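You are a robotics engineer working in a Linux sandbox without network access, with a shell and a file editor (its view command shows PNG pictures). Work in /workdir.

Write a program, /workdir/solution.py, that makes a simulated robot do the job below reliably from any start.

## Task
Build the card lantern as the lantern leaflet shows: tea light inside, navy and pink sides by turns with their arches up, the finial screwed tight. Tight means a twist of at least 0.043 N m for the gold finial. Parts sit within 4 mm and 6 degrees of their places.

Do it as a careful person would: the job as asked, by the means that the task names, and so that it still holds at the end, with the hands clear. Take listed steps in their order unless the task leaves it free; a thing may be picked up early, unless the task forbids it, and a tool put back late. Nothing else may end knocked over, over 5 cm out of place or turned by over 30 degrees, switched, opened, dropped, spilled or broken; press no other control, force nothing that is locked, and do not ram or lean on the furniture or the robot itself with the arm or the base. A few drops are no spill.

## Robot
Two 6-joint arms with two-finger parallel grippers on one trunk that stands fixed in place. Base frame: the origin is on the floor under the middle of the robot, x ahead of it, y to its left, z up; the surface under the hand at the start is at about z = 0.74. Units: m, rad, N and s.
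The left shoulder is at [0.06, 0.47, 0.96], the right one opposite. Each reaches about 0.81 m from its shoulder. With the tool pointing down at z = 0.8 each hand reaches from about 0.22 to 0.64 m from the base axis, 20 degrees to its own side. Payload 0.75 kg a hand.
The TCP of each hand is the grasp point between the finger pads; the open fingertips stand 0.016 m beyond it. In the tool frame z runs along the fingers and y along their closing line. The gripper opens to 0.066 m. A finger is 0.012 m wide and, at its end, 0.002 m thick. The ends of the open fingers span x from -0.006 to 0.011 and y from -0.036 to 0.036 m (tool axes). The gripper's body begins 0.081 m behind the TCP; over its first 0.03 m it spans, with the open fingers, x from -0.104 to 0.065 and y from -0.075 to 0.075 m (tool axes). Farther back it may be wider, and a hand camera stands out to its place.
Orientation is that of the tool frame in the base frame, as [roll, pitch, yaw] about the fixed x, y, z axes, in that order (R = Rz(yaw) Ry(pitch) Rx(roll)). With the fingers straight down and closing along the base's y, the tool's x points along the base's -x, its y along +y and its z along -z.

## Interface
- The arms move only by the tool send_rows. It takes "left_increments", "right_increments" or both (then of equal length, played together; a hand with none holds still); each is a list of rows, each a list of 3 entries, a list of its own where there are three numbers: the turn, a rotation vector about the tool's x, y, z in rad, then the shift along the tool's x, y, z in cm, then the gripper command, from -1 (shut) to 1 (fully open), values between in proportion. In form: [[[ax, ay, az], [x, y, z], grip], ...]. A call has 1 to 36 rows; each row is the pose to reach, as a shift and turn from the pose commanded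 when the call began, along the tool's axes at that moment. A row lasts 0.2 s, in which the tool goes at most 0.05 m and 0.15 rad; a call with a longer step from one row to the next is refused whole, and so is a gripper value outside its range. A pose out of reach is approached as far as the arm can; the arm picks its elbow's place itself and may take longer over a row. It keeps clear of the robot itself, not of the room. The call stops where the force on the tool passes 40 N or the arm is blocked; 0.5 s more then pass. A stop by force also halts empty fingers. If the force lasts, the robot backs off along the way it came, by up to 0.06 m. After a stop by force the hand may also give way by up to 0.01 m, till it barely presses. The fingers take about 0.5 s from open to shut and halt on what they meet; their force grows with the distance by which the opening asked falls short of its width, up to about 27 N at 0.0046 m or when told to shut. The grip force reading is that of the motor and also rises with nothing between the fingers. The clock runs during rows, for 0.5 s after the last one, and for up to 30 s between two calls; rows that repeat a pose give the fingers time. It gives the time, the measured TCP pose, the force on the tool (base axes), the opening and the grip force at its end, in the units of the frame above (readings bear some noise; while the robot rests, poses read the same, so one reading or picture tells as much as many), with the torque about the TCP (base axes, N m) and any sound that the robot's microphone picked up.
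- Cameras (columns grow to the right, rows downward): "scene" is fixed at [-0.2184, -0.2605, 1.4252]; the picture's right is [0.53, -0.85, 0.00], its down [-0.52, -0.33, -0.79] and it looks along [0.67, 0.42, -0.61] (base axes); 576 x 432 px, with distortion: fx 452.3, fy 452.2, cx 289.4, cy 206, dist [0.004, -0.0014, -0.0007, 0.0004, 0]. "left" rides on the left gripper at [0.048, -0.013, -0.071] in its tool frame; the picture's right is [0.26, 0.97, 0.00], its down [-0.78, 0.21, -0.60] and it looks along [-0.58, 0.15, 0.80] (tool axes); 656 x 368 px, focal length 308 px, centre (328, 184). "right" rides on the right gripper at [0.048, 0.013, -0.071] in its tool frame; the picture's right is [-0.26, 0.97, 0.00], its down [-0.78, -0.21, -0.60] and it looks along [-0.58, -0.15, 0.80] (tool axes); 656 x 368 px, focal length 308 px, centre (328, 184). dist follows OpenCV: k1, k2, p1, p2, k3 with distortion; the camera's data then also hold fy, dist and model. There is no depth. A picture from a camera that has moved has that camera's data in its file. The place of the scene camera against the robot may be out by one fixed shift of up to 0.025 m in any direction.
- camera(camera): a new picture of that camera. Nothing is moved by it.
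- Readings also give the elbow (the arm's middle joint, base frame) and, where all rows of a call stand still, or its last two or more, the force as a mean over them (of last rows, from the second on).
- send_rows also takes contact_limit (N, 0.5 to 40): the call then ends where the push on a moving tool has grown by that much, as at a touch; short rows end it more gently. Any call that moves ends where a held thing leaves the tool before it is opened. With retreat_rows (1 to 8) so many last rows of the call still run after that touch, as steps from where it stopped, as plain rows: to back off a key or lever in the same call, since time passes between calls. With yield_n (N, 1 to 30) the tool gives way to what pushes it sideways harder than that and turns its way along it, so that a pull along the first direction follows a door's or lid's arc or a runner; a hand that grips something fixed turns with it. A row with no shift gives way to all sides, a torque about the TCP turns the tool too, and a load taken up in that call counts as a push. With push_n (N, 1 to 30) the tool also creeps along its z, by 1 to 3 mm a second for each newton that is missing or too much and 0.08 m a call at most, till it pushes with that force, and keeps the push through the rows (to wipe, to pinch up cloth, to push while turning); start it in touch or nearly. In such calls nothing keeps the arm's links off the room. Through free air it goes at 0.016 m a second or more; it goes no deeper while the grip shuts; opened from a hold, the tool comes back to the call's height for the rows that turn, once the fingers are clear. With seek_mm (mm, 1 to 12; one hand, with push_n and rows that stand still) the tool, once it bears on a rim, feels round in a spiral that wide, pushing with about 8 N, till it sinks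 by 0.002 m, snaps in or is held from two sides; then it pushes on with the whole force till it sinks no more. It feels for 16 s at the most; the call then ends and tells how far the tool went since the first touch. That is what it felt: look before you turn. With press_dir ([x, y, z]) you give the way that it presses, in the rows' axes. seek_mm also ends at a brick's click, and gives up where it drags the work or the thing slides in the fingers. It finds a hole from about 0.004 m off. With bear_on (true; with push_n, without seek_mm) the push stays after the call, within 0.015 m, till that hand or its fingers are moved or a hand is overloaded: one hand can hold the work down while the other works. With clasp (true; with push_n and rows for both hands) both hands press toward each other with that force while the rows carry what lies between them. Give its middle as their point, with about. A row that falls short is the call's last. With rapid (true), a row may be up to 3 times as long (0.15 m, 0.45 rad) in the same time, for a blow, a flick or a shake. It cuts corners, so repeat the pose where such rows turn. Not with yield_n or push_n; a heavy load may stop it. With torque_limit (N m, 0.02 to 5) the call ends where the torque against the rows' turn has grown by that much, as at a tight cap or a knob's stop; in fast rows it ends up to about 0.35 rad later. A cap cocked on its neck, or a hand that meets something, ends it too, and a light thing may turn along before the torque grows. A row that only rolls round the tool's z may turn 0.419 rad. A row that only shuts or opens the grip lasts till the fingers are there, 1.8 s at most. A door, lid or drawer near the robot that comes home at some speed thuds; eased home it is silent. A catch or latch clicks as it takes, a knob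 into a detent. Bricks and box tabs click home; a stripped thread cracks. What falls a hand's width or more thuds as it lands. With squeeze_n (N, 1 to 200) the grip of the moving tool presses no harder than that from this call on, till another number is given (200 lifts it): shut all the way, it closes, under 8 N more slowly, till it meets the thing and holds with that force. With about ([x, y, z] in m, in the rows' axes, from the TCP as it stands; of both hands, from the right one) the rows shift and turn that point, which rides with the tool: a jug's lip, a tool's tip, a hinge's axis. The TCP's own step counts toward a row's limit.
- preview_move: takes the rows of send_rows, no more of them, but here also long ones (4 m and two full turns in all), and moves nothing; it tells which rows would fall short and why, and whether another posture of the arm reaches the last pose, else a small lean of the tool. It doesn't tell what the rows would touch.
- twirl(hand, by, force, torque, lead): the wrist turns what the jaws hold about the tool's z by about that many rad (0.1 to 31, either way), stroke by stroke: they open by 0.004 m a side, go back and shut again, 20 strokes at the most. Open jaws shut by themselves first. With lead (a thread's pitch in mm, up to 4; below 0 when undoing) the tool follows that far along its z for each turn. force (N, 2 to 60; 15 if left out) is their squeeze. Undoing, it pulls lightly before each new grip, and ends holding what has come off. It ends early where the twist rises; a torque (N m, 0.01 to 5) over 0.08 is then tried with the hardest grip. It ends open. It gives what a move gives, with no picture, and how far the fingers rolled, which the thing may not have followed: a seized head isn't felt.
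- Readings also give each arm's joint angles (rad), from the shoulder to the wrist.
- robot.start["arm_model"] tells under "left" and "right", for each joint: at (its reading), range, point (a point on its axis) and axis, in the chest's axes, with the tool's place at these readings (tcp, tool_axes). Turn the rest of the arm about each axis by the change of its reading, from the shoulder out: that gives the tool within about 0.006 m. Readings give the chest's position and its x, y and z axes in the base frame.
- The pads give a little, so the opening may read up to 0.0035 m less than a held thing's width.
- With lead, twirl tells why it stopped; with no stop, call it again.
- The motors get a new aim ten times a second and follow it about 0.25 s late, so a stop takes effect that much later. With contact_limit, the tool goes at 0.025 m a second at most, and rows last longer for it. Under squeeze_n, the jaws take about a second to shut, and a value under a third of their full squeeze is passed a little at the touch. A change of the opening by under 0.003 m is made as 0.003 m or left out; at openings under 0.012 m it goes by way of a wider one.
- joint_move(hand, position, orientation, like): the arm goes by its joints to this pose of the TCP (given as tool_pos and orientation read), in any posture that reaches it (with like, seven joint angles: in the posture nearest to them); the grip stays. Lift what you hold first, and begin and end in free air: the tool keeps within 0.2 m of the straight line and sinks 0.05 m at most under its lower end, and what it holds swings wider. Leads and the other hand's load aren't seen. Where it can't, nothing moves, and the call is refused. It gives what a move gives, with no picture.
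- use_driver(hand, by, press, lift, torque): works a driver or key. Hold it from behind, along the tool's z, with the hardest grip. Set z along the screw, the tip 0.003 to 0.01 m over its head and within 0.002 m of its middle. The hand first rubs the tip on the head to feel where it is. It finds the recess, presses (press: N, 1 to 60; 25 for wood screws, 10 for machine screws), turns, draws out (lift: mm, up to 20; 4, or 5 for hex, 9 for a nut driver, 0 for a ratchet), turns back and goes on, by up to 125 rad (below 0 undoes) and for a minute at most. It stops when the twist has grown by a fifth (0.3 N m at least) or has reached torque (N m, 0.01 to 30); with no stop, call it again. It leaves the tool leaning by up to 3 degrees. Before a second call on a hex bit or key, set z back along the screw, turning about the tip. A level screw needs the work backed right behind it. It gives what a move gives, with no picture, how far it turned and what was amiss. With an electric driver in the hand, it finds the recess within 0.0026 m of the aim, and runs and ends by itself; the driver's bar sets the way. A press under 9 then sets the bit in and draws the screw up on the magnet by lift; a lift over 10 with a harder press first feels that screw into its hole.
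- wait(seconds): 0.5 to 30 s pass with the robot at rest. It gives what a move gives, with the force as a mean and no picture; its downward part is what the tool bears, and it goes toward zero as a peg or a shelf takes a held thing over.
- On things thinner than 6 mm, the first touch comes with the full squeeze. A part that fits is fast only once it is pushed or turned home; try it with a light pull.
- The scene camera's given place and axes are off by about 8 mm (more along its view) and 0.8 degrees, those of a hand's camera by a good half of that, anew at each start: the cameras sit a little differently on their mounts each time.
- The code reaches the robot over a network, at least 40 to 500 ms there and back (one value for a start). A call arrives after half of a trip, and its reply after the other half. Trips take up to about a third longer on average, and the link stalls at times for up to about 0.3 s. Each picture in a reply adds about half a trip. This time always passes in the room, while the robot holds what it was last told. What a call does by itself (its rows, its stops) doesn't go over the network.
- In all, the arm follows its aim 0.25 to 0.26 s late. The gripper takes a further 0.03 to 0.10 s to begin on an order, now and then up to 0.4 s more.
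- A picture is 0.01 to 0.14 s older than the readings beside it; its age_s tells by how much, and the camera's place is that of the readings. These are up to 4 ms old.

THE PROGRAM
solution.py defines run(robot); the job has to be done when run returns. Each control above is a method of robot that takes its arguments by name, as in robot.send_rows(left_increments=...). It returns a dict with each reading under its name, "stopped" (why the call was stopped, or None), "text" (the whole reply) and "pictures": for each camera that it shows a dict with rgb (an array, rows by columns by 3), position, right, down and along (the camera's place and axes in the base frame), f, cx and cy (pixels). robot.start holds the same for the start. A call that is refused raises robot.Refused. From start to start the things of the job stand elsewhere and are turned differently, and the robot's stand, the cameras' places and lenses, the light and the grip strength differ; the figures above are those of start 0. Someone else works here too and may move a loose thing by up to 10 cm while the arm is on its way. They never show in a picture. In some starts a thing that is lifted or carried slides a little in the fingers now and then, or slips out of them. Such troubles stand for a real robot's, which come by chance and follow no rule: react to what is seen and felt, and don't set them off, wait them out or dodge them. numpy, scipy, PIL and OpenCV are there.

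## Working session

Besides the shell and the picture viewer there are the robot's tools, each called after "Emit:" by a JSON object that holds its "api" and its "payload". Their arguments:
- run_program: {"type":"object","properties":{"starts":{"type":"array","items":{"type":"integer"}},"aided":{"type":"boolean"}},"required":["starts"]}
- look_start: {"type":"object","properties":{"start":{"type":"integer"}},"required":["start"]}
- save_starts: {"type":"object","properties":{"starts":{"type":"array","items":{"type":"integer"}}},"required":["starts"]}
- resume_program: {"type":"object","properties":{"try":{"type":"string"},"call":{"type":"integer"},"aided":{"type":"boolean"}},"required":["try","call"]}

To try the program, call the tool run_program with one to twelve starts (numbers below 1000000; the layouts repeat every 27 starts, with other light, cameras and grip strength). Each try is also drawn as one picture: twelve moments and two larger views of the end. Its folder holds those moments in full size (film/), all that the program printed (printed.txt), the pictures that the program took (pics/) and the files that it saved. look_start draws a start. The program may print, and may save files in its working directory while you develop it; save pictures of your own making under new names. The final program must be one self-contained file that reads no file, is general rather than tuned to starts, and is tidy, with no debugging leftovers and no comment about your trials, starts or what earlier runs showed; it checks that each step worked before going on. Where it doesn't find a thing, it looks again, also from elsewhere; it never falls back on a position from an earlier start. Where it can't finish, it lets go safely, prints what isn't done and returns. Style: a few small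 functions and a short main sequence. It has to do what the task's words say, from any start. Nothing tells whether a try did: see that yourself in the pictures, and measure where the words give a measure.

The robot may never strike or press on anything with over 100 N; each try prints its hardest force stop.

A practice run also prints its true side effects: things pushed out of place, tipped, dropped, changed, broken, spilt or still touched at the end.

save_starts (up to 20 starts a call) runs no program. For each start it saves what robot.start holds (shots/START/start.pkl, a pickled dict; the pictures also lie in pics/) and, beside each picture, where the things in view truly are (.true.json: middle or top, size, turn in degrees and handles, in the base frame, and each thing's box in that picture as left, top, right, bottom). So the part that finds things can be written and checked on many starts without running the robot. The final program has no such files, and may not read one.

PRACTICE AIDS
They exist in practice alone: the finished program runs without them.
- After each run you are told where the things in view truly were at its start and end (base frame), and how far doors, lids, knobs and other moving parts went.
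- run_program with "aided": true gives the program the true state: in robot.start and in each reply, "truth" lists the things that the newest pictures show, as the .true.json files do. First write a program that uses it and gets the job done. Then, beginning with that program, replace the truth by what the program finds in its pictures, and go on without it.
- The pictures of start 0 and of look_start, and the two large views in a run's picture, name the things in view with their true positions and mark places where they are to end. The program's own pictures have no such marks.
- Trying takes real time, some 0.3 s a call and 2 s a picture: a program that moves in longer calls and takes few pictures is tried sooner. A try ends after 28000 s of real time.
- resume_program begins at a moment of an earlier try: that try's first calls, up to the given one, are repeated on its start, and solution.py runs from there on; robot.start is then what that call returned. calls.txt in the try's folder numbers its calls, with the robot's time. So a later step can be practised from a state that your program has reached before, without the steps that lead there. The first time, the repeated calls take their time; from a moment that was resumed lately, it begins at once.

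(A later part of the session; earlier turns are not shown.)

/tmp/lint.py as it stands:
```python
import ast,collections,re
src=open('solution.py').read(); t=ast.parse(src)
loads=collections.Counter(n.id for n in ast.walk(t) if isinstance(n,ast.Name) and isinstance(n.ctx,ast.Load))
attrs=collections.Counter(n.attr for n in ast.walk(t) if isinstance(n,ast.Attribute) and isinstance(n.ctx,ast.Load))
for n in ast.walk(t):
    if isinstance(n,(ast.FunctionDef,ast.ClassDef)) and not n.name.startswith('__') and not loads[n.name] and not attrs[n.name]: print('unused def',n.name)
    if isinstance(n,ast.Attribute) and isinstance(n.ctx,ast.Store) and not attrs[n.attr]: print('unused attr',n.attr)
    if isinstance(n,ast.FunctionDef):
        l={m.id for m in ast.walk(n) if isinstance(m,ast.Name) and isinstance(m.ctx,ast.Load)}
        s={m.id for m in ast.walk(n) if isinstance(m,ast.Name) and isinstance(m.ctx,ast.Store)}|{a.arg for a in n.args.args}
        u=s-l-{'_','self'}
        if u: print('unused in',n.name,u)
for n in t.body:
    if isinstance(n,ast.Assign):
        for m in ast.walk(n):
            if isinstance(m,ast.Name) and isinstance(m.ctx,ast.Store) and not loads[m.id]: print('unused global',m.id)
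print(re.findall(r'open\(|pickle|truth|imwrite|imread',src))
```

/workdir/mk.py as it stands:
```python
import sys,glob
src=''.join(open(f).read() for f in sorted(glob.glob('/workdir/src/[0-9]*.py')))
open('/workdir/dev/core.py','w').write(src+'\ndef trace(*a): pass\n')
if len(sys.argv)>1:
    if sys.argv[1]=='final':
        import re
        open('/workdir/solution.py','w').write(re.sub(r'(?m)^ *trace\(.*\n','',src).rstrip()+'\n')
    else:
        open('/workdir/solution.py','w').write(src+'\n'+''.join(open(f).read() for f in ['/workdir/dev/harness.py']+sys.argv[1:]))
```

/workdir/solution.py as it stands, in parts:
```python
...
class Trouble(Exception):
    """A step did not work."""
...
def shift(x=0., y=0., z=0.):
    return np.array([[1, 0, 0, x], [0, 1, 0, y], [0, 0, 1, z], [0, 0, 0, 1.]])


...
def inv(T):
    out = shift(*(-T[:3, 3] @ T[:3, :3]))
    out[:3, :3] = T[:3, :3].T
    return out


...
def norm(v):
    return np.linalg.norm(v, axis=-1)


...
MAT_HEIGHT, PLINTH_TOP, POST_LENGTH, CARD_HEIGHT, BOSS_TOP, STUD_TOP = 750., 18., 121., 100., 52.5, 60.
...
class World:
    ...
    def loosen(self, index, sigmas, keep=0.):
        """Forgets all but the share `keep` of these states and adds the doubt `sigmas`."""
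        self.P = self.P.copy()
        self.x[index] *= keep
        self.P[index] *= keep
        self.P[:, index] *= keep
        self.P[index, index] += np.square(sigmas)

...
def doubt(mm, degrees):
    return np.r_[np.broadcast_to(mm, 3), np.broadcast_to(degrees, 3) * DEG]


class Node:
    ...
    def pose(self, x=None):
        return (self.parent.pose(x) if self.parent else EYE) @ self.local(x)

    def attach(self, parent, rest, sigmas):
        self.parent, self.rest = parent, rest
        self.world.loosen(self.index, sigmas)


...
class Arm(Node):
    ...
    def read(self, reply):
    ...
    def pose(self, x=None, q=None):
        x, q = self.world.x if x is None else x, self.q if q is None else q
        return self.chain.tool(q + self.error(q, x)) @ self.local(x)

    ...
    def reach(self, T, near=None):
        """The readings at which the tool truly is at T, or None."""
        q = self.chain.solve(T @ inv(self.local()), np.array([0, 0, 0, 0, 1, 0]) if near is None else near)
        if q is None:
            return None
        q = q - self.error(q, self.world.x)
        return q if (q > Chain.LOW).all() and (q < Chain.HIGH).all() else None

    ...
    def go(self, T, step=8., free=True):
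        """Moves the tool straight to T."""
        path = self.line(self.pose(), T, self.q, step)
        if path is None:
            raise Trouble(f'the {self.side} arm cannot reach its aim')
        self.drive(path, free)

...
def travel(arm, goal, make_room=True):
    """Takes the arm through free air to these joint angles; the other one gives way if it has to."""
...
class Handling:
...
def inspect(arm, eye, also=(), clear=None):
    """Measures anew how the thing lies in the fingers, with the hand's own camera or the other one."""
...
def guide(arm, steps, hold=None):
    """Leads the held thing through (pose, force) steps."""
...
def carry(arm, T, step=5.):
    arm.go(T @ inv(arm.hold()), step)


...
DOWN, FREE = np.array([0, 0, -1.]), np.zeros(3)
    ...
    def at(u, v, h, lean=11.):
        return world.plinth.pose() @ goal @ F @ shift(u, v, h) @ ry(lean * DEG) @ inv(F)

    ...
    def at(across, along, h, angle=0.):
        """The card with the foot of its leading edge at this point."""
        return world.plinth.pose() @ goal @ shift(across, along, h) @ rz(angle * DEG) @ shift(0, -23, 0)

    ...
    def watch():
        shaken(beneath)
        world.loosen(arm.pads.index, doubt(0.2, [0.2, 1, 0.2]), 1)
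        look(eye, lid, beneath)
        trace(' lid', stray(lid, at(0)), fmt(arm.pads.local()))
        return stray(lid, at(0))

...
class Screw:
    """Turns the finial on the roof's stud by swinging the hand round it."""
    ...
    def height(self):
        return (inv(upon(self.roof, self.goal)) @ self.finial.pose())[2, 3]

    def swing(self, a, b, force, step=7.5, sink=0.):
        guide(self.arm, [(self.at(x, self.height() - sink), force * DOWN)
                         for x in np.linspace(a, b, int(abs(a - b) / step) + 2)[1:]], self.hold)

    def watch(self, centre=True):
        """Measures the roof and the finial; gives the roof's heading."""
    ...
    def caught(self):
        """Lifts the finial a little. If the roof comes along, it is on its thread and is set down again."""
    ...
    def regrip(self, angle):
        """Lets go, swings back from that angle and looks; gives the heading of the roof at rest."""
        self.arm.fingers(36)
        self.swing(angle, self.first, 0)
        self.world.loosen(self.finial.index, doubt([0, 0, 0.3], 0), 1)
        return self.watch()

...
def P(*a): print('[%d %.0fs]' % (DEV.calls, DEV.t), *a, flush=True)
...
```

```bash
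cd /workdir; cat src/6_hands.py
```

```text
# -------------------------------------------------------------------- handling

class Handling:
    """How a kind of part is handled.

    It has grasps and pairs of grasps for a handover, with their costs; a symmetry; the fingers' width on it and round
    it; the height by which it is lifted from its rest, and the heights between which it is led to its place.
    """

    def __init__(self, grasps, folds, width, opening, lift, heights=(0, 30), swaps=()):
        self.pairs = sorted([*[(cost, G, G) for cost, G in grasps], *swaps], key=lambda pair: pair[0])
        self.turns = [rz(2 * np.pi * k / folds) for k in range(folds)]
        self.width, self.opening, self.lift, self.heights = width, opening, lift, heights

    def holds(self, arm):
        return max(self.width - 4.5, 0.15) < arm.opening < self.width + 2


def pinch(point, azimuth, tilt):
    """The tool pose that has the middle of the pads at a point."""
    return shift(*point) @ pointing(azimuth, tilt) @ shift(z=-6)


def deep(point, azimuth, tilt):
    """A pinch above a point that has the lowest corner of the fingertips at its height."""
    return pinch(np.add(point, [0, 0, 10 * np.cos(tilt * DEG) + 8.5 * np.sin(tilt * DEG)]), azimuth, tilt)


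def stray(thing, T, F=EYE):
    """How far a thing is from the pose T, in mm and degrees along the axes F of that pose."""
    return untwist(inv(T @ F) @ thing.pose() @ F) / doubt(1, 1)


def look(arm, thing, also=()):
    """Measures the board, the plinth, a thing and others in one picture; tells whether that thing was seen."""
    picture, world = arm.picture(), arm.world
    picture.measure(world.board)
    if thing.parent is world.board:
        picture.measure(world.plinth, 0.75, False)
    elif not picture.measure(world.plinth) and picture.lacks(world.plinth):
        find(arm, world.plinth)
        raise Trouble('the plinth has been moved')
    return [picture.measure(t) for t in (thing, *also)][0]


def jolted(thing, mm, degrees):
    """Allows for a loose thing's having slid."""
    thing.world.loosen(thing.index, doubt([mm, mm, 0], [0, 0, degrees]), 1)


def shaken(things):
    """Allows for the wobble of parts that sit at their places, and for the plinth's having slid."""
    for thing in things:
        thing.world.loosen(thing.index, doubt([0.15, 0.15, 0.05], [1.8, 1.8, 1.5]) if thing.shape is POST
                           else doubt([1, 1, 0.4], [0.3, 0.3, 2]))
    jolted(things[0].world.plinth, 0.5, 0.4)


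def awkwardness(arm, room, T, opening, rise):
    """The cost of coming to a tool pose along the fingers and leaving it upward; infinite if it cannot be done."""
    q = arm.reach(T)
    ways = q is not None and [arm.line(T, end, q, 20) for end in (T @ shift(z=-40), shift(z=rise) @ T)]
    if not ways or not all(ways):
        return np.inf
    postures = [q, *ways[0], ways[1][-1]]
    gap = min(room.gap(Bulk(arm.parts(p, opening))) for p in postures)
    return max(strain(p) for p in postures) + max(8 - gap, 0) ** 2 / 12 if gap > 1.5 else np.inf


def lift(thing, way):
    return way.lift if thing.parent is thing.world.board else way.heights[1]


def choose(world, things, goal, way):
    """The cheapest plan for a goal on the plinth: the thing, and (arm, grasp, turn) at its rest and at the goal."""
    rooms = {(arm, thing): surroundings(arm, [thing], False) for arm, thing in product(world.arms, things)}
    (low, high), least, plan = way.heights, 30, None

    def turned(arm, thing, T, G, rise):
        costs = [awkwardness(arm, rooms[arm, thing], T @ turn @ G, way.opening, rise) for turn in way.turns]
        return min(costs), (arm, G, way.turns[np.argmin(costs)])

    for (extra, G, H), arm in product(way.pairs, world.arms):
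        if extra < least:
            last = arm if G is H else partner(arm)
            more, end = turned(last, things[0], world.plinth.pose() @ goal @ shift(z=low), H, high - low)
            for thing in things if extra + more < least else ():
                cost, start = turned(arm, thing, thing.pose(), G, lift(thing, way))
                if extra + more + cost < least:
                    least, plan = extra + more + cost, (thing, start, end)
    if plan is None:
        raise Trouble(f'there is no way to take the {things[0].name}')
    trace('plan', (least, *plan), goal)
    return plan


def grab(arm, thing, G, way):
    """Goes to a grasp and shuts the fingers, which turns the thing flat between them; checks the hold."""
    arm.go(thing.pose() @ G, 5)
    arm.settle(thing.pose() @ G)
    arm.fingers(0)
    trace('grab', thing.name, arm.opening)
    if not way.holds(arm):
        back_off(arm, way.opening)
        raise Trouble(f'the {thing.name} is not between the fingers')
    error = untwist(inv(arm.pose()) @ thing.pose() @ G) * [1, 0, 1, 0, 1, 0]
    arm.pads.attach(arm, EYE, doubt([1.5, 0.3, 1.5], [1, 2, 1]))
    thing.attach(arm.pads, twist(error) @ inv(G), doubt(0.05, 0.05))
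    arm.held = thing


def take_up(arm, thing, G, way):
    """Grabs the thing so that it stands upright in its holder and lifts it clear; lets go again if it sticks."""
    thing.source, rise = (thing.parent, thing.local()), lift(thing, way)
    if not thing.loose():
        thing.rest = thing.rest @ twist([0, 0, 0, *np.cross([0, 0, 1], G[:3, 1]) * (thing.local() @ G)[2, 1]])
    grab(arm, thing, G, way)
    start = arm.pose()
    arm.go(shift(z=20) @ start, 3, False)
    jolted(arm.world.board, 0.4, 0.07)
    trace('lifted', (arm.pose() - start)[:3, 3])
    if (arm.pose() - start)[2, 3] < 7:
        arm.send([arm.command] * 5)
    if (arm.pose() - start)[2, 3] < 7:
        arm.relax()
    if (arm.pose() - start)[2, 3] < 7:
        thing.put_back()
        back_off(arm, way.opening)
        raise Trouble(f'the {thing.name} sticks')
    arm.go(shift(z=rise) @ start, 4, False)


def back_off(arm, opening, distance=40):
    arm.held = None
    arm.fingers(opening)
    arm.go(arm.pose() @ shift(z=-distance), 5)


def overviews(arm):
    """Takes pictures of the board from several sides."""
    for x, y, azimuth, tilt, distance in ((-20, 30, 30, 0, 300), (-20, 30, 80, 10, 230), (-20, 30, 50, 35, 230),
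                                          (-20, 30, -10, 5, 250), (-70, 200, 15, 5, 290)):
        poses = [arm.world.board.pose() @ shift(x, y * arm.sign) @ pointing(-azimuth * arm.sign, tilt)
                 @ shift(*-apply(HAND_CAMERA[arm.side], (distance + far) * unit(np.array([0, -0.15, 1]))))
                 for far in (0, 40, 80)]
        for q in map(arm.reach, poses):
            if q is not None and surroundings(arm, other=False).gap(body(arm, q)) > 30:
                travel(arm, q)
                yield arm.picture()
                break


def find(arm, thing):
    """Searches for a thing that is not where it was, first from here and then from elsewhere."""
    def pictures():
        yield arm.picture()
        arm.go(shift(z=70) @ arm.pose(), 20)
        if not arm.held:
            arm.fingers(66)
        yield arm.picture()
        for eye in (arm, partner(arm)):
            yield from overviews(eye)

    for picture in pictures():
        picture.measure(arm.world.board)
        if picture.spot(thing) or picture.measure(thing, 0.6):
            return
    raise Trouble(f'the {thing.name} is nowhere to be seen')


def approach(world, thing, goal, way):
    """Brings a hand before the thing, wherever that lies by now; gives the arm and its grasp, and keeps the plan."""
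    arm, confirmed = world.arms[1], False
    for _ in range(5):
        if not thing.parent:
            find(arm, thing)
        _, (arm, G, turn), world.plan = choose(world, [thing], goal, way)
        thing.turn(turn)
        expected = thing.pose()
        arm.fingers(way.opening)
        travel(arm, arm.reach(expected @ G @ shift(z=-40)))
        if not look(arm, thing) and not confirmed:
            find(arm, thing)
            confirmed = norm(stray(thing, expected)[:3]) < 3
        elif norm(stray(thing, expected)) < 15:
            return arm, G
    raise Trouble(f'the {thing.name} is not seen well enough')


def hand_over(giver, G, way):
    """Passes the held thing to the other hand, which takes it from the opposite side."""
    world, thing, taker, given = giver.world, giver.held, partner(giver), inv(giver.hold())
    turn = min(way.turns, key=lambda R: (R @ G)[:, 2] @ given[:, 2])
    room = Bulk(world.placed([thing]) + [(ROOM, world.board.pose())])

    def cost(T):
        postures = [(arm, arm.reach(T @ grasp @ shift(z=-z)))
                    for arm, grasp in ((giver, given), (taker, turn @ G)) for z in (0, 50)]
        if any(q is None for _, q in postures):
            return np.inf
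        return sum(strain(q) + 0.1 * norm(q[3:]) + max(30 - room.gap(body(arm, q)), 0) for arm, q in postures)

    places = [shift(x, y, z) @ rz((yaw - 90 * giver.sign - heading(given[:, 2])) * DEG)
              for x, y, z, yaw in product((330, 370, 410), (-50, 0, 50), (880, 930), (-15, 0, 15))]
    travel(giver, giver.reach(min(places, key=cost) @ given))
    inspect(giver, taker)
    taker.fingers(way.opening + 6)
    travel(taker, taker.reach(thing.pose() @ turn @ G @ shift(z=-50)), False)
    grab(taker, thing, turn @ G, way)
    thing.turn(turn)
    back_off(giver, way.opening + 6, 50)


def fetch(world, thing, goal, way):
    """Gets the thing into the hand that is to set it; gives that arm and the goal turned to suit."""
    if thing.parent not in [*world.named('roof'), *(arm.pads for arm in world.arms)]:
        arm, G = approach(world, thing, goal, way)
        take_up(arm, thing, G, way)
    arm, G, turn = world.plan
    if partner(arm).held:
        hand_over(partner(arm), G, way)
    return arm, goal @ turn


def inspect(arm, eye, also=(), clear=None):
    """Measures anew how the thing lies in the fingers, with the hand's own camera or the other one."""
    for again, slip in enumerate((1, 3, 6)):
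        arm.world.loosen(arm.pads.index, slip * doubt([0.7, 0.1, 0.7], [0.3, 1.5, 0.3]), 1)
        if eye is not arm:
            station([eye], [arm.held, *also], clear, again)
        if look(eye, arm.held, also):
            return
    raise Trouble(f'the {arm.held.name} is not seen in the fingers')


def guide(arm, steps, hold=None):
    """Leads the held thing through (pose, force) steps."""
    hold, q, path = arm.hold() if hold is None else hold, arm.q, []
    for T, force in steps:
        q = arm.reach(T @ inv(hold), q)
        if q is None:
            raise Trouble(f'the {arm.side} arm cannot reach its aim')
        path.append(q + arm.exert(q, hold[:3, 3], force))
    arm.drive(path, False)


def carry(arm, T, step=5.):
    arm.go(T @ inv(arm.hold()), step)


def sweep(arm, poses):
    """The room that the arm takes up now and with the held thing at these poses."""
    postures = [arm.reach(T @ inv(arm.hold())) for T in poses]
    return Bulk([part for q in [arm.q, *postures] for part in arm.parts(q)])


def release(arm, opening, goal, sigmas):
    """Relaxes, lets go of a thing that sits at its goal and draws back along the fingers."""
    world, thing = arm.world, arm.held
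    world.fuse(world.plinth, thing, goal, np.diag((sigmas + doubt([0.3, 0.3, 1], 0.5)) ** -2), np.zeros(6))
    arm.relax()
    thing.attach(world.plinth, goal, sigmas)
    back_off(arm, opening)


def sits(eye, thing, also=()):
    """Tells by a picture, if need be from elsewhere, whether a thing that was let go sits at its place."""
    for again in range(3):
        if again:
            thing.world.loosen(thing.index, doubt([1, 1, 3], 1), 1)
            eye = station(thing.world.arms, [thing], None, True)
        seen = look(eye, thing, also)
        off = stray(thing, thing.parent.pose() @ thing.rest)
        trace('VERIFY', thing.name, seen, off, fmt(thing.world.plinth.local()))
        if seen and norm(off[:3]) < 2.5 and norm(off[3:5]) < 4:
            return True
    return False


def verify(eye, thing, also=()):
    if not sits(eye, thing, also):
        raise Trouble(f'the {thing.name} does not sit at its place')
```

```bash
cd /workdir; cat > dev/pulltest.py <<'EOF'
GOES = [0]
def start2(self):
    arm = self.arm
    GOES[0] += 1
    bad = GOES[0] == 1
    P('INJECT', 'offset' if bad else 'forced pull')
    travel(arm, arm.reach(self.at(self.first, 24) @ inv(self.hold), self.posture))
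    inspect(arm, arm, [self.roof])
    for h in (15, 12, 10.5):
        if h > 11:
            self.watch()
        if bad and h < 11: self.axis = self.axis @ shift(3, 2.5)
        carry(arm, self.at(self.first, h), 1 if h < 15 else 3)
    guide(arm, [(self.at(self.first, h), DOWN * (h < 8)) for h in (9.5, 8.5, 7.5, 6.5, 6, 6)])
    self.swing(self.first, self.last, 1.5, sink=0.5)
    self.world.loosen(arm.pads.index, doubt(0.4, [0.2, 1, 0.2]), 1)
    self.watch()
    low = self.height() < 6.7 and norm((inv(self.axis) @ self.finial.pose())[:2, 3]) < 1.5
    c = self.caught()
    P('RESULT low', low, 'caught', c)
    if not c:
        arm.go(shift(z=15) @ arm.pose(), 3, False)
        raise Trouble('the finial does not take the thread')
    height, arm.held, self.hold = min(self.height(), 6), None, inv(self.world.plan[1])
    self.finial.attach(self.roof, shift(z=BOSS_TOP), doubt([0.1, 0.1, 0.5], [0.5, 0.5, 0.1]))
    self.world.x[self.finial.index[2]] = height
    self.regrip(self.last)
Screw.start = start2
EOF
python mk.py; python mk.py dev/pulltest.py; python -c "import ast;ast.parse(open('solution.py').read())"; tail -3 runs/064_start5001/calls.txt; ls runs/064_start5001/cp_*; ls runs/065_start337/cp_* runs/066_start343/cp_*; grep -n CHECKPOINT runs/064_start5001/printed.txt | tail -3
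```

```text
392 937.5 s send_rows
393 940.1 s send_rows
394 940.5 s camera
runs/064_start5001/cp_crownring_863.40.pkl
runs/064_start5001/cp_held_791.40.pkl
runs/064_start5001/cp_held_830.00.pkl
runs/064_start5001/cp_held_880.40.pkl
runs/064_start5001/cp_held_901.40.pkl
runs/064_start5001/cp_roof_940.10.pkl
runs/065_start337/cp_crownring_846.70.pkl
runs/065_start337/cp_held_789.80.pkl
runs/065_start337/cp_held_815.20.pkl
runs/065_start337/cp_held_862.10.pkl
runs/065_start337/cp_held_880.70.pkl
runs/065_start337/cp_roof_915.90.pkl
runs/066_start343/cp_crownring_943.20.pkl
runs/066_start343/cp_held_888.80.pkl
runs/066_start343/cp_held_915.00.pkl
runs/066_start343/cp_held_966.20.pkl
runs/066_start343/cp_held_988.20.pkl
runs/066_start343/cp_roof_1018.90.pkl
80:[363 880s] CHECKPOINT held wall 1084 cpu 12 {'send_rows': 107, 'camera': 8}
88:[377 901s] CHECKPOINT held wall 1109 cpu 13 {'send_rows': 130, 'camera': 9}
113:[394 940s] CHECKPOINT roof wall 1169 cpu 18 {'send_rows': 181, 'camera': 13}
```

Emit:
{"api": "resume_program", "payload": {"try": "064_start5001", "call": 394}}

```text
start 5001: the program ran to its end; ended at 1324 s after 187 calls; force stops 0; side effects: none; picture: runs/069_start5001/film.png
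truly, at the start (base frame, m): grooved post middle [0.518, 0.121, 0.81], turned -60.0 degrees; grooved post middle [0.518, 0.173, 0.81], turned -60.0 degrees; grooved post middle [0.518, 0.225, 0.81], turned -60.0 degrees; grooved post middle [0.576, 0.121, 0.81], turned -60.0 degrees; grooved post middle [0.576, 0.173, 0.81], turned -60.0 degrees; grooved post middle [0.576, 0.225, 0.81], turned -60.0 degrees; navy star side middle [0.514, -0.17, 0.8], turned -90.0 degrees; pink flower side middle [0.514, -0.246, 0.8], turned -90.0 degrees; navy star side middle [0.514, -0.322, 0.8], turned -90.0 degrees; pink flower side middle [0.58, -0.17, 0.8], turned -90.0 degrees; navy star side middle [0.58, -0.246, 0.8], turned -90.0 degrees; pink flower side middle [0.58, -0.322, 0.8], turned -90.0 degrees; battery tea light middle [0.365, 0.002, 0.768], turned -90.0 degrees; crown ring middle [0.385, 0.165, 0.762], turned -90.0 degrees; lantern roof middle [0.367, -0.264, 0.78], turned -22.0 degrees; gold finial middle [0.407, -0.06, 0.761], turned 28.0 degrees
truly, at the end (base frame, m): grooved post middle [0.556, -0.015, 0.814], turned -96.0 degrees; grooved post middle [0.505, -0.089, 0.814], turned -95.0 degrees; grooved post middle [0.465, -0.01, 0.814], turned 24.0 degrees; grooved post middle [0.512, 0.014, 0.814], turned -36.0 degrees; grooved post middle [0.461, -0.06, 0.814], turned -35.0 degrees; navy star side middle [0.464, -0.035, 0.818], turned -95.0 degrees; pink flower side middle [0.49, 0.002, 0.818], turned -155.0 degrees; pink flower side middle [0.483, -0.076, 0.818], turned 145.0 degrees; navy star side middle [0.535, -0.002, 0.818], turned -35.0 degrees; crown ring middle [0.509, -0.039, 0.871], turned 145.0 degrees; lantern roof middle [0.509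, -0.039, 0.899], turned 142.0 degrees; gold finial middle [0.509, -0.039, 0.932], turned 162.0 degrees
                                                                                                                                                                                                                                                                                                                                                                                                                                                                                                                                                                                                                                                                                                                                                                                                                                                                                                                                                                                                                                                                                                                                                                                                                                                                                                                                                                                                                                                                                                                                                                                                                                                                                                                                                                                                                                                                                                                                                                                                                                                                                                                                                                                                                                                                                                                                                                                        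                                                                                                                                                                                           
[581 1324s] END
```

```bash
cd /workdir; grep -v "  fit" runs/069_start5001/printed.txt | cut -c1-170 | head -50
```

```text
[394 940s] restored /workdir/runs/064_start5001/cp_roof_940.10.pkl 0.008999999999999772
[394 940s] PLAN 2.5 finial right [-4.  0. 21.] az 85 tilt 40 -> right [-4.  0. 21.] az 40 tilt 40
[400 957s] grab finial 20.9
[401 960s] lifted [-0.01 -0.48 20.71]
[402 961s] CHECKPOINT held wall 139 cpu 4 {'send_rows': 11, 'camera': 1}
[403 966s] INJECT offset
[406 974s]  screw True 24.14 [-1.11  1.5  24.13][-0.82  0.5  99.87] 1.2
[408 977s]  screw True 13.00 [-1.29  1.42 13.  ][  0.35   0.11 100.06] 1.1
[413 987s]  screw True 7.79 [ 6.42 -0.45  7.78][ -0.11  -0.72 -14.98] 0.1
[415 990s]  screw True 14.39 [ 7.89 -0.17 14.3 ][ -0.29  -1.35 -15.18] 0.1
[415 990s]  pull 7.792694248301586 6.4643033695274426 14.388191379509863
[415 990s] RESULT low False caught False
Once more, since the finial does not take the thread.
[416 993s] CHECKPOINT held wall 186 cpu 8 {'send_rows': 50, 'camera': 6}
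[417 994s] INJECT forced pull
[420 1001s]  screw True 24.33 [-0.06  1.86 24.32][ -0.55   0.67 100.21] 0.4
[422 1004s]  screw True 17.41 [-1.32  0.36 17.41][-0.16  0.38 99.96] 0.2
[427 1014s]  screw True 5.67 [0.06 0.16 5.67][  0.01  -0.44 -15.2 ] -0.4
[429 1016s]  screw True 10.89 [ 0.3   0.12 10.69][ -0.32  -0.84 -15.25] 0.0
[429 1016s]  pull 5.6698052146947475 4.940477140590247 10.89123511532398
[429 1016s] RESULT low True caught False
Once more, since the finial does not take the thread.
[430 1019s] CHECKPOINT held wall 238 cpu 11 {'send_rows': 94, 'camera': 10}
[431 1020s] INJECT forced pull
[434 1027s]  screw True 23.63 [-1.44  0.63 23.63][  0.37  -0.32 105.07] 0.0
[436 1031s]  screw True 13.73 [-0.92  0.2  13.73][  0.06  -0.09 105.06] 0.0
[441 1040s]  screw True 5.48 [-0.15  0.15  5.48][  0.08  -0.8  -15.1 ] -0.2
[443 1043s]  screw True 5.90 [0.24 0.1  7.84][ -0.36  -1.07 -15.43] -0.5
[443 1043s]  pull 5.483422415910013 4.023064448581067 5.902335622302985
[445 1046s]  screw True 5.60 [-0.26  0.26  5.6 ][ -0.15  -0.73 -15.29] -0.3
[445 1046s] RESULT low True caught True
[448 1053s]  screw True 5.11 [0.04 0.01 5.11][ -0.18  -0.07 -60.31] -0.3
[453 1065s]  screw True 4.78 [0.04 0.01 4.78][ -0.2   -0.05 -60.  ] 0.0
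[458 1078s]  screw True 4.46 [0.04 0.01 4.46][ -0.24  -0.08 -60.28] -0.3
[463 1090s]  screw True 4.15 [0.04 0.01 4.15][ -0.23  -0.09 -61.57] -1.6
[468 1103s]  screw True 3.87 [0.04 0.01 3.87][ -0.26  -0.14 -61.11] -1.1
[473 1116s]  screw True 3.51 [0.04 0.01 3.51][ -0.22  -0.12 -61.35] -1.3
[478 1129s]  screw True 3.18 [0.04 0.01 3.18][ -0.3   -0.07 -61.88] -1.9
[483 1142s]  screw True 2.89 [0.03 0.01 2.89][ -0.27  -0.1  -62.37] -2.4
[488 1154s]  screw True 2.59 [0.03 0.01 2.59][ -0.27  -0.1  -62.14] -2.1
[493 1167s]  screw True 2.25 [0.03 0.01 2.25][ -0.31  -0.13 -61.87] -1.9
[498 1180s]  screw True 1.92 [0.03 0.01 1.92][ -0.24  -0.12 -62.43] -2.4
[503 1193s]  screw True 1.58 [0.02 0.01 1.58][ -0.26  -0.1  -62.21] -2.2
[508 1206s]  screw True 1.27 [0.02 0.01 1.27][ -0.28  -0.1  -62.46] -2.4
[513 1218s]  screw True 0.92 [0.02 0.01 0.92][ -0.24  -0.04 -62.77] -2.8
[518 1231s]  screw True 0.59 [0.02 0.02 0.59][ -0.25  -0.03 -62.51] -2.5
[519 1231s]  screw True 0.57 [0.02 0.02 0.57][ -0.23  -0.01 -62.44] -2.4
[522 1236s]  screw True 0.58 [ 0.35 -0.47  0.79][ -0.14  -0.17 -62.21] -2.2
[524 1238s]  screw True 0.58 [-0.26 -1.7   0.61][ -0.06  -0.13 -62.04] -2.0
[526 1241s]  screw True 0.60 [-0.04 -1.22  0.73][  0.01  -0.13 -61.89] -1.9
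```

```bash
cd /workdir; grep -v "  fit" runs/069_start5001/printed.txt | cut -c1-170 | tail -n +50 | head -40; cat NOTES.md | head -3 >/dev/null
```

```text
[526 1241s]  screw True 0.60 [-0.04 -1.22  0.73][  0.01  -0.13 -61.89] -1.9
[528 1243s]  screw True 0.58 [-0.75 -1.36  0.51][  0.08  -0.16 -62.11] -2.1
[530 1246s]  screw True 0.56 [-0.21 -1.01  0.54][  0.04  -0.17 -62.1 ] -2.1
[532 1248s]  screw True 0.56 [0.18 0.01 0.56][ -0.03  -0.   -62.23] -2.2
[534 1251s]  screw True 0.54 [0.5  0.32 0.5 ][  0.    -0.02 -62.02] -2.0
[536 1254s]  screw True 0.54 [0.05 0.01 0.47][ -0.05  -0.04 -61.8 ] -1.8
[538 1256s]  screw True 0.54 [-0.29  0.16  0.49][  0.09  -0.01 -61.82] -1.8
[540 1258s]  screw True 0.54 [0.4  0.3  0.39][ -0.07  -0.01 -61.9 ] -1.9
[543 1266s]  screw True 0.27 [0.03 0.03 0.27][ -0.05  -0.05 -62.28] -2.3
[546 1270s]  screw True 0.26 [-0.16 -0.74  0.46][ -0.    -0.14 -62.23] -2.2
[548 1272s]  screw True 0.25 [-0.45 -1.13  0.42][ -0.08  -0.13 -62.2 ] -2.2
[550 1275s]  screw True 0.24 [-0.74 -1.63  0.22][  0.04  -0.18 -62.05] -2.0
[552 1277s]  screw True 0.23 [-0.17 -0.73  0.26][  0.02  -0.14 -62.2 ] -2.2
[554 1280s]  screw True 0.23 [-0.61 -0.95  0.35][  0.08  -0.14 -62.34] -2.3
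[556 1282s]  screw True 0.22 [ 0.22 -0.16  0.25][  0.04  -0.11 -62.21] -2.2
[558 1284s]  screw True 0.22 [0.19 0.01 0.28][ -0.05  -0.   -61.88] -1.9
[560 1287s]  screw True 0.22 [0.23 0.28 0.2 ][  0.08  -0.06 -61.71] -1.7
[562 1289s]  screw True 0.21 [0.11 0.21 0.19][  0.06  -0.15 -61.79] -1.8
[564 1292s]  screw True 0.21 [0.23 0.64 0.05][  0.03  -0.07 -62.86] -2.8
[567 1299s]  screw True -0.05 [ 0.03  0.03 -0.05][ -0.    -0.05 -62.65] -2.6
[570 1303s]  screw True -0.05 [-0.65 -0.61  0.24][  0.18  -0.23 -64.34] -4.3
[572 1305s]  screw True -0.04 [-0.92 -0.79  0.14][  0.16  -0.4  -65.25] -5.2
[574 1306s]  screw True -0.02 [-0.49 -2.01  0.18][  0.02  -0.36 -70.56] -10.5
[577 1311s]  screw True -0.10 [ 0.03  0.03 -0.1 ][ -0.05  -0.07 -68.04] -8.0
[579 1316s] CHECKPOINT finial wall 1072 cpu 38 {'send_rows': 852, 'camera': 61}
                                                                                                                                                                          
[581 1324s] END
```

View /workdir/runs/069_start5001/film.png

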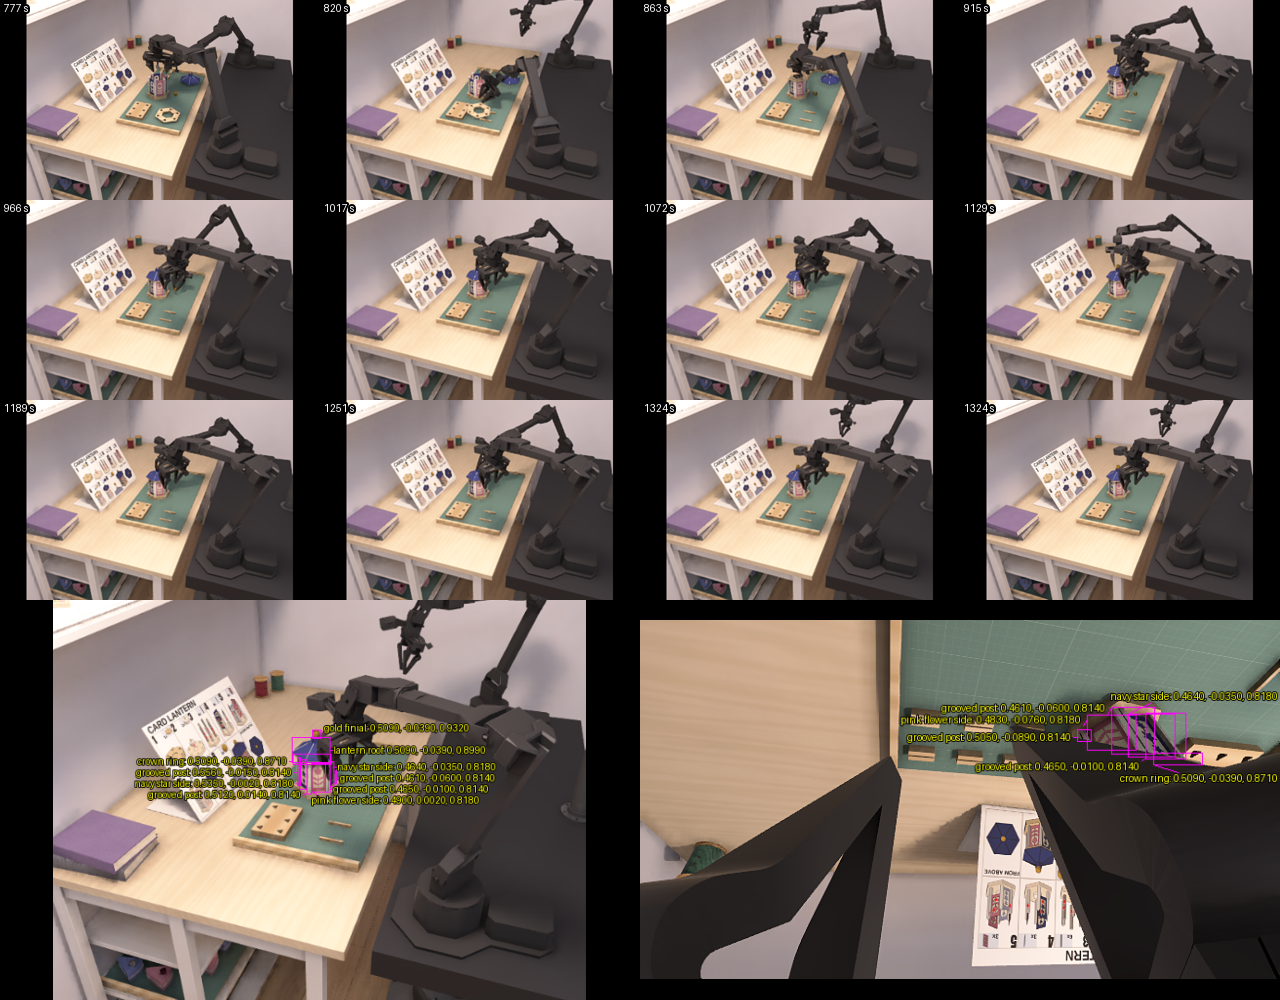

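```bash
cd /workdir; python mk.py; python mk.py final; python /tmp/lint.py; grep -n "trace\|fmt(" solution.py; awk 'length>120' solution.py | wc -l; wc -l solution.py; cp solution.py dev/final_e.py; cp -r src dev/src_070; diff dev/final_d.py dev/final_e.py | wc -l
```

```text
unused def run
[]
0
1796 solution.py
56
```

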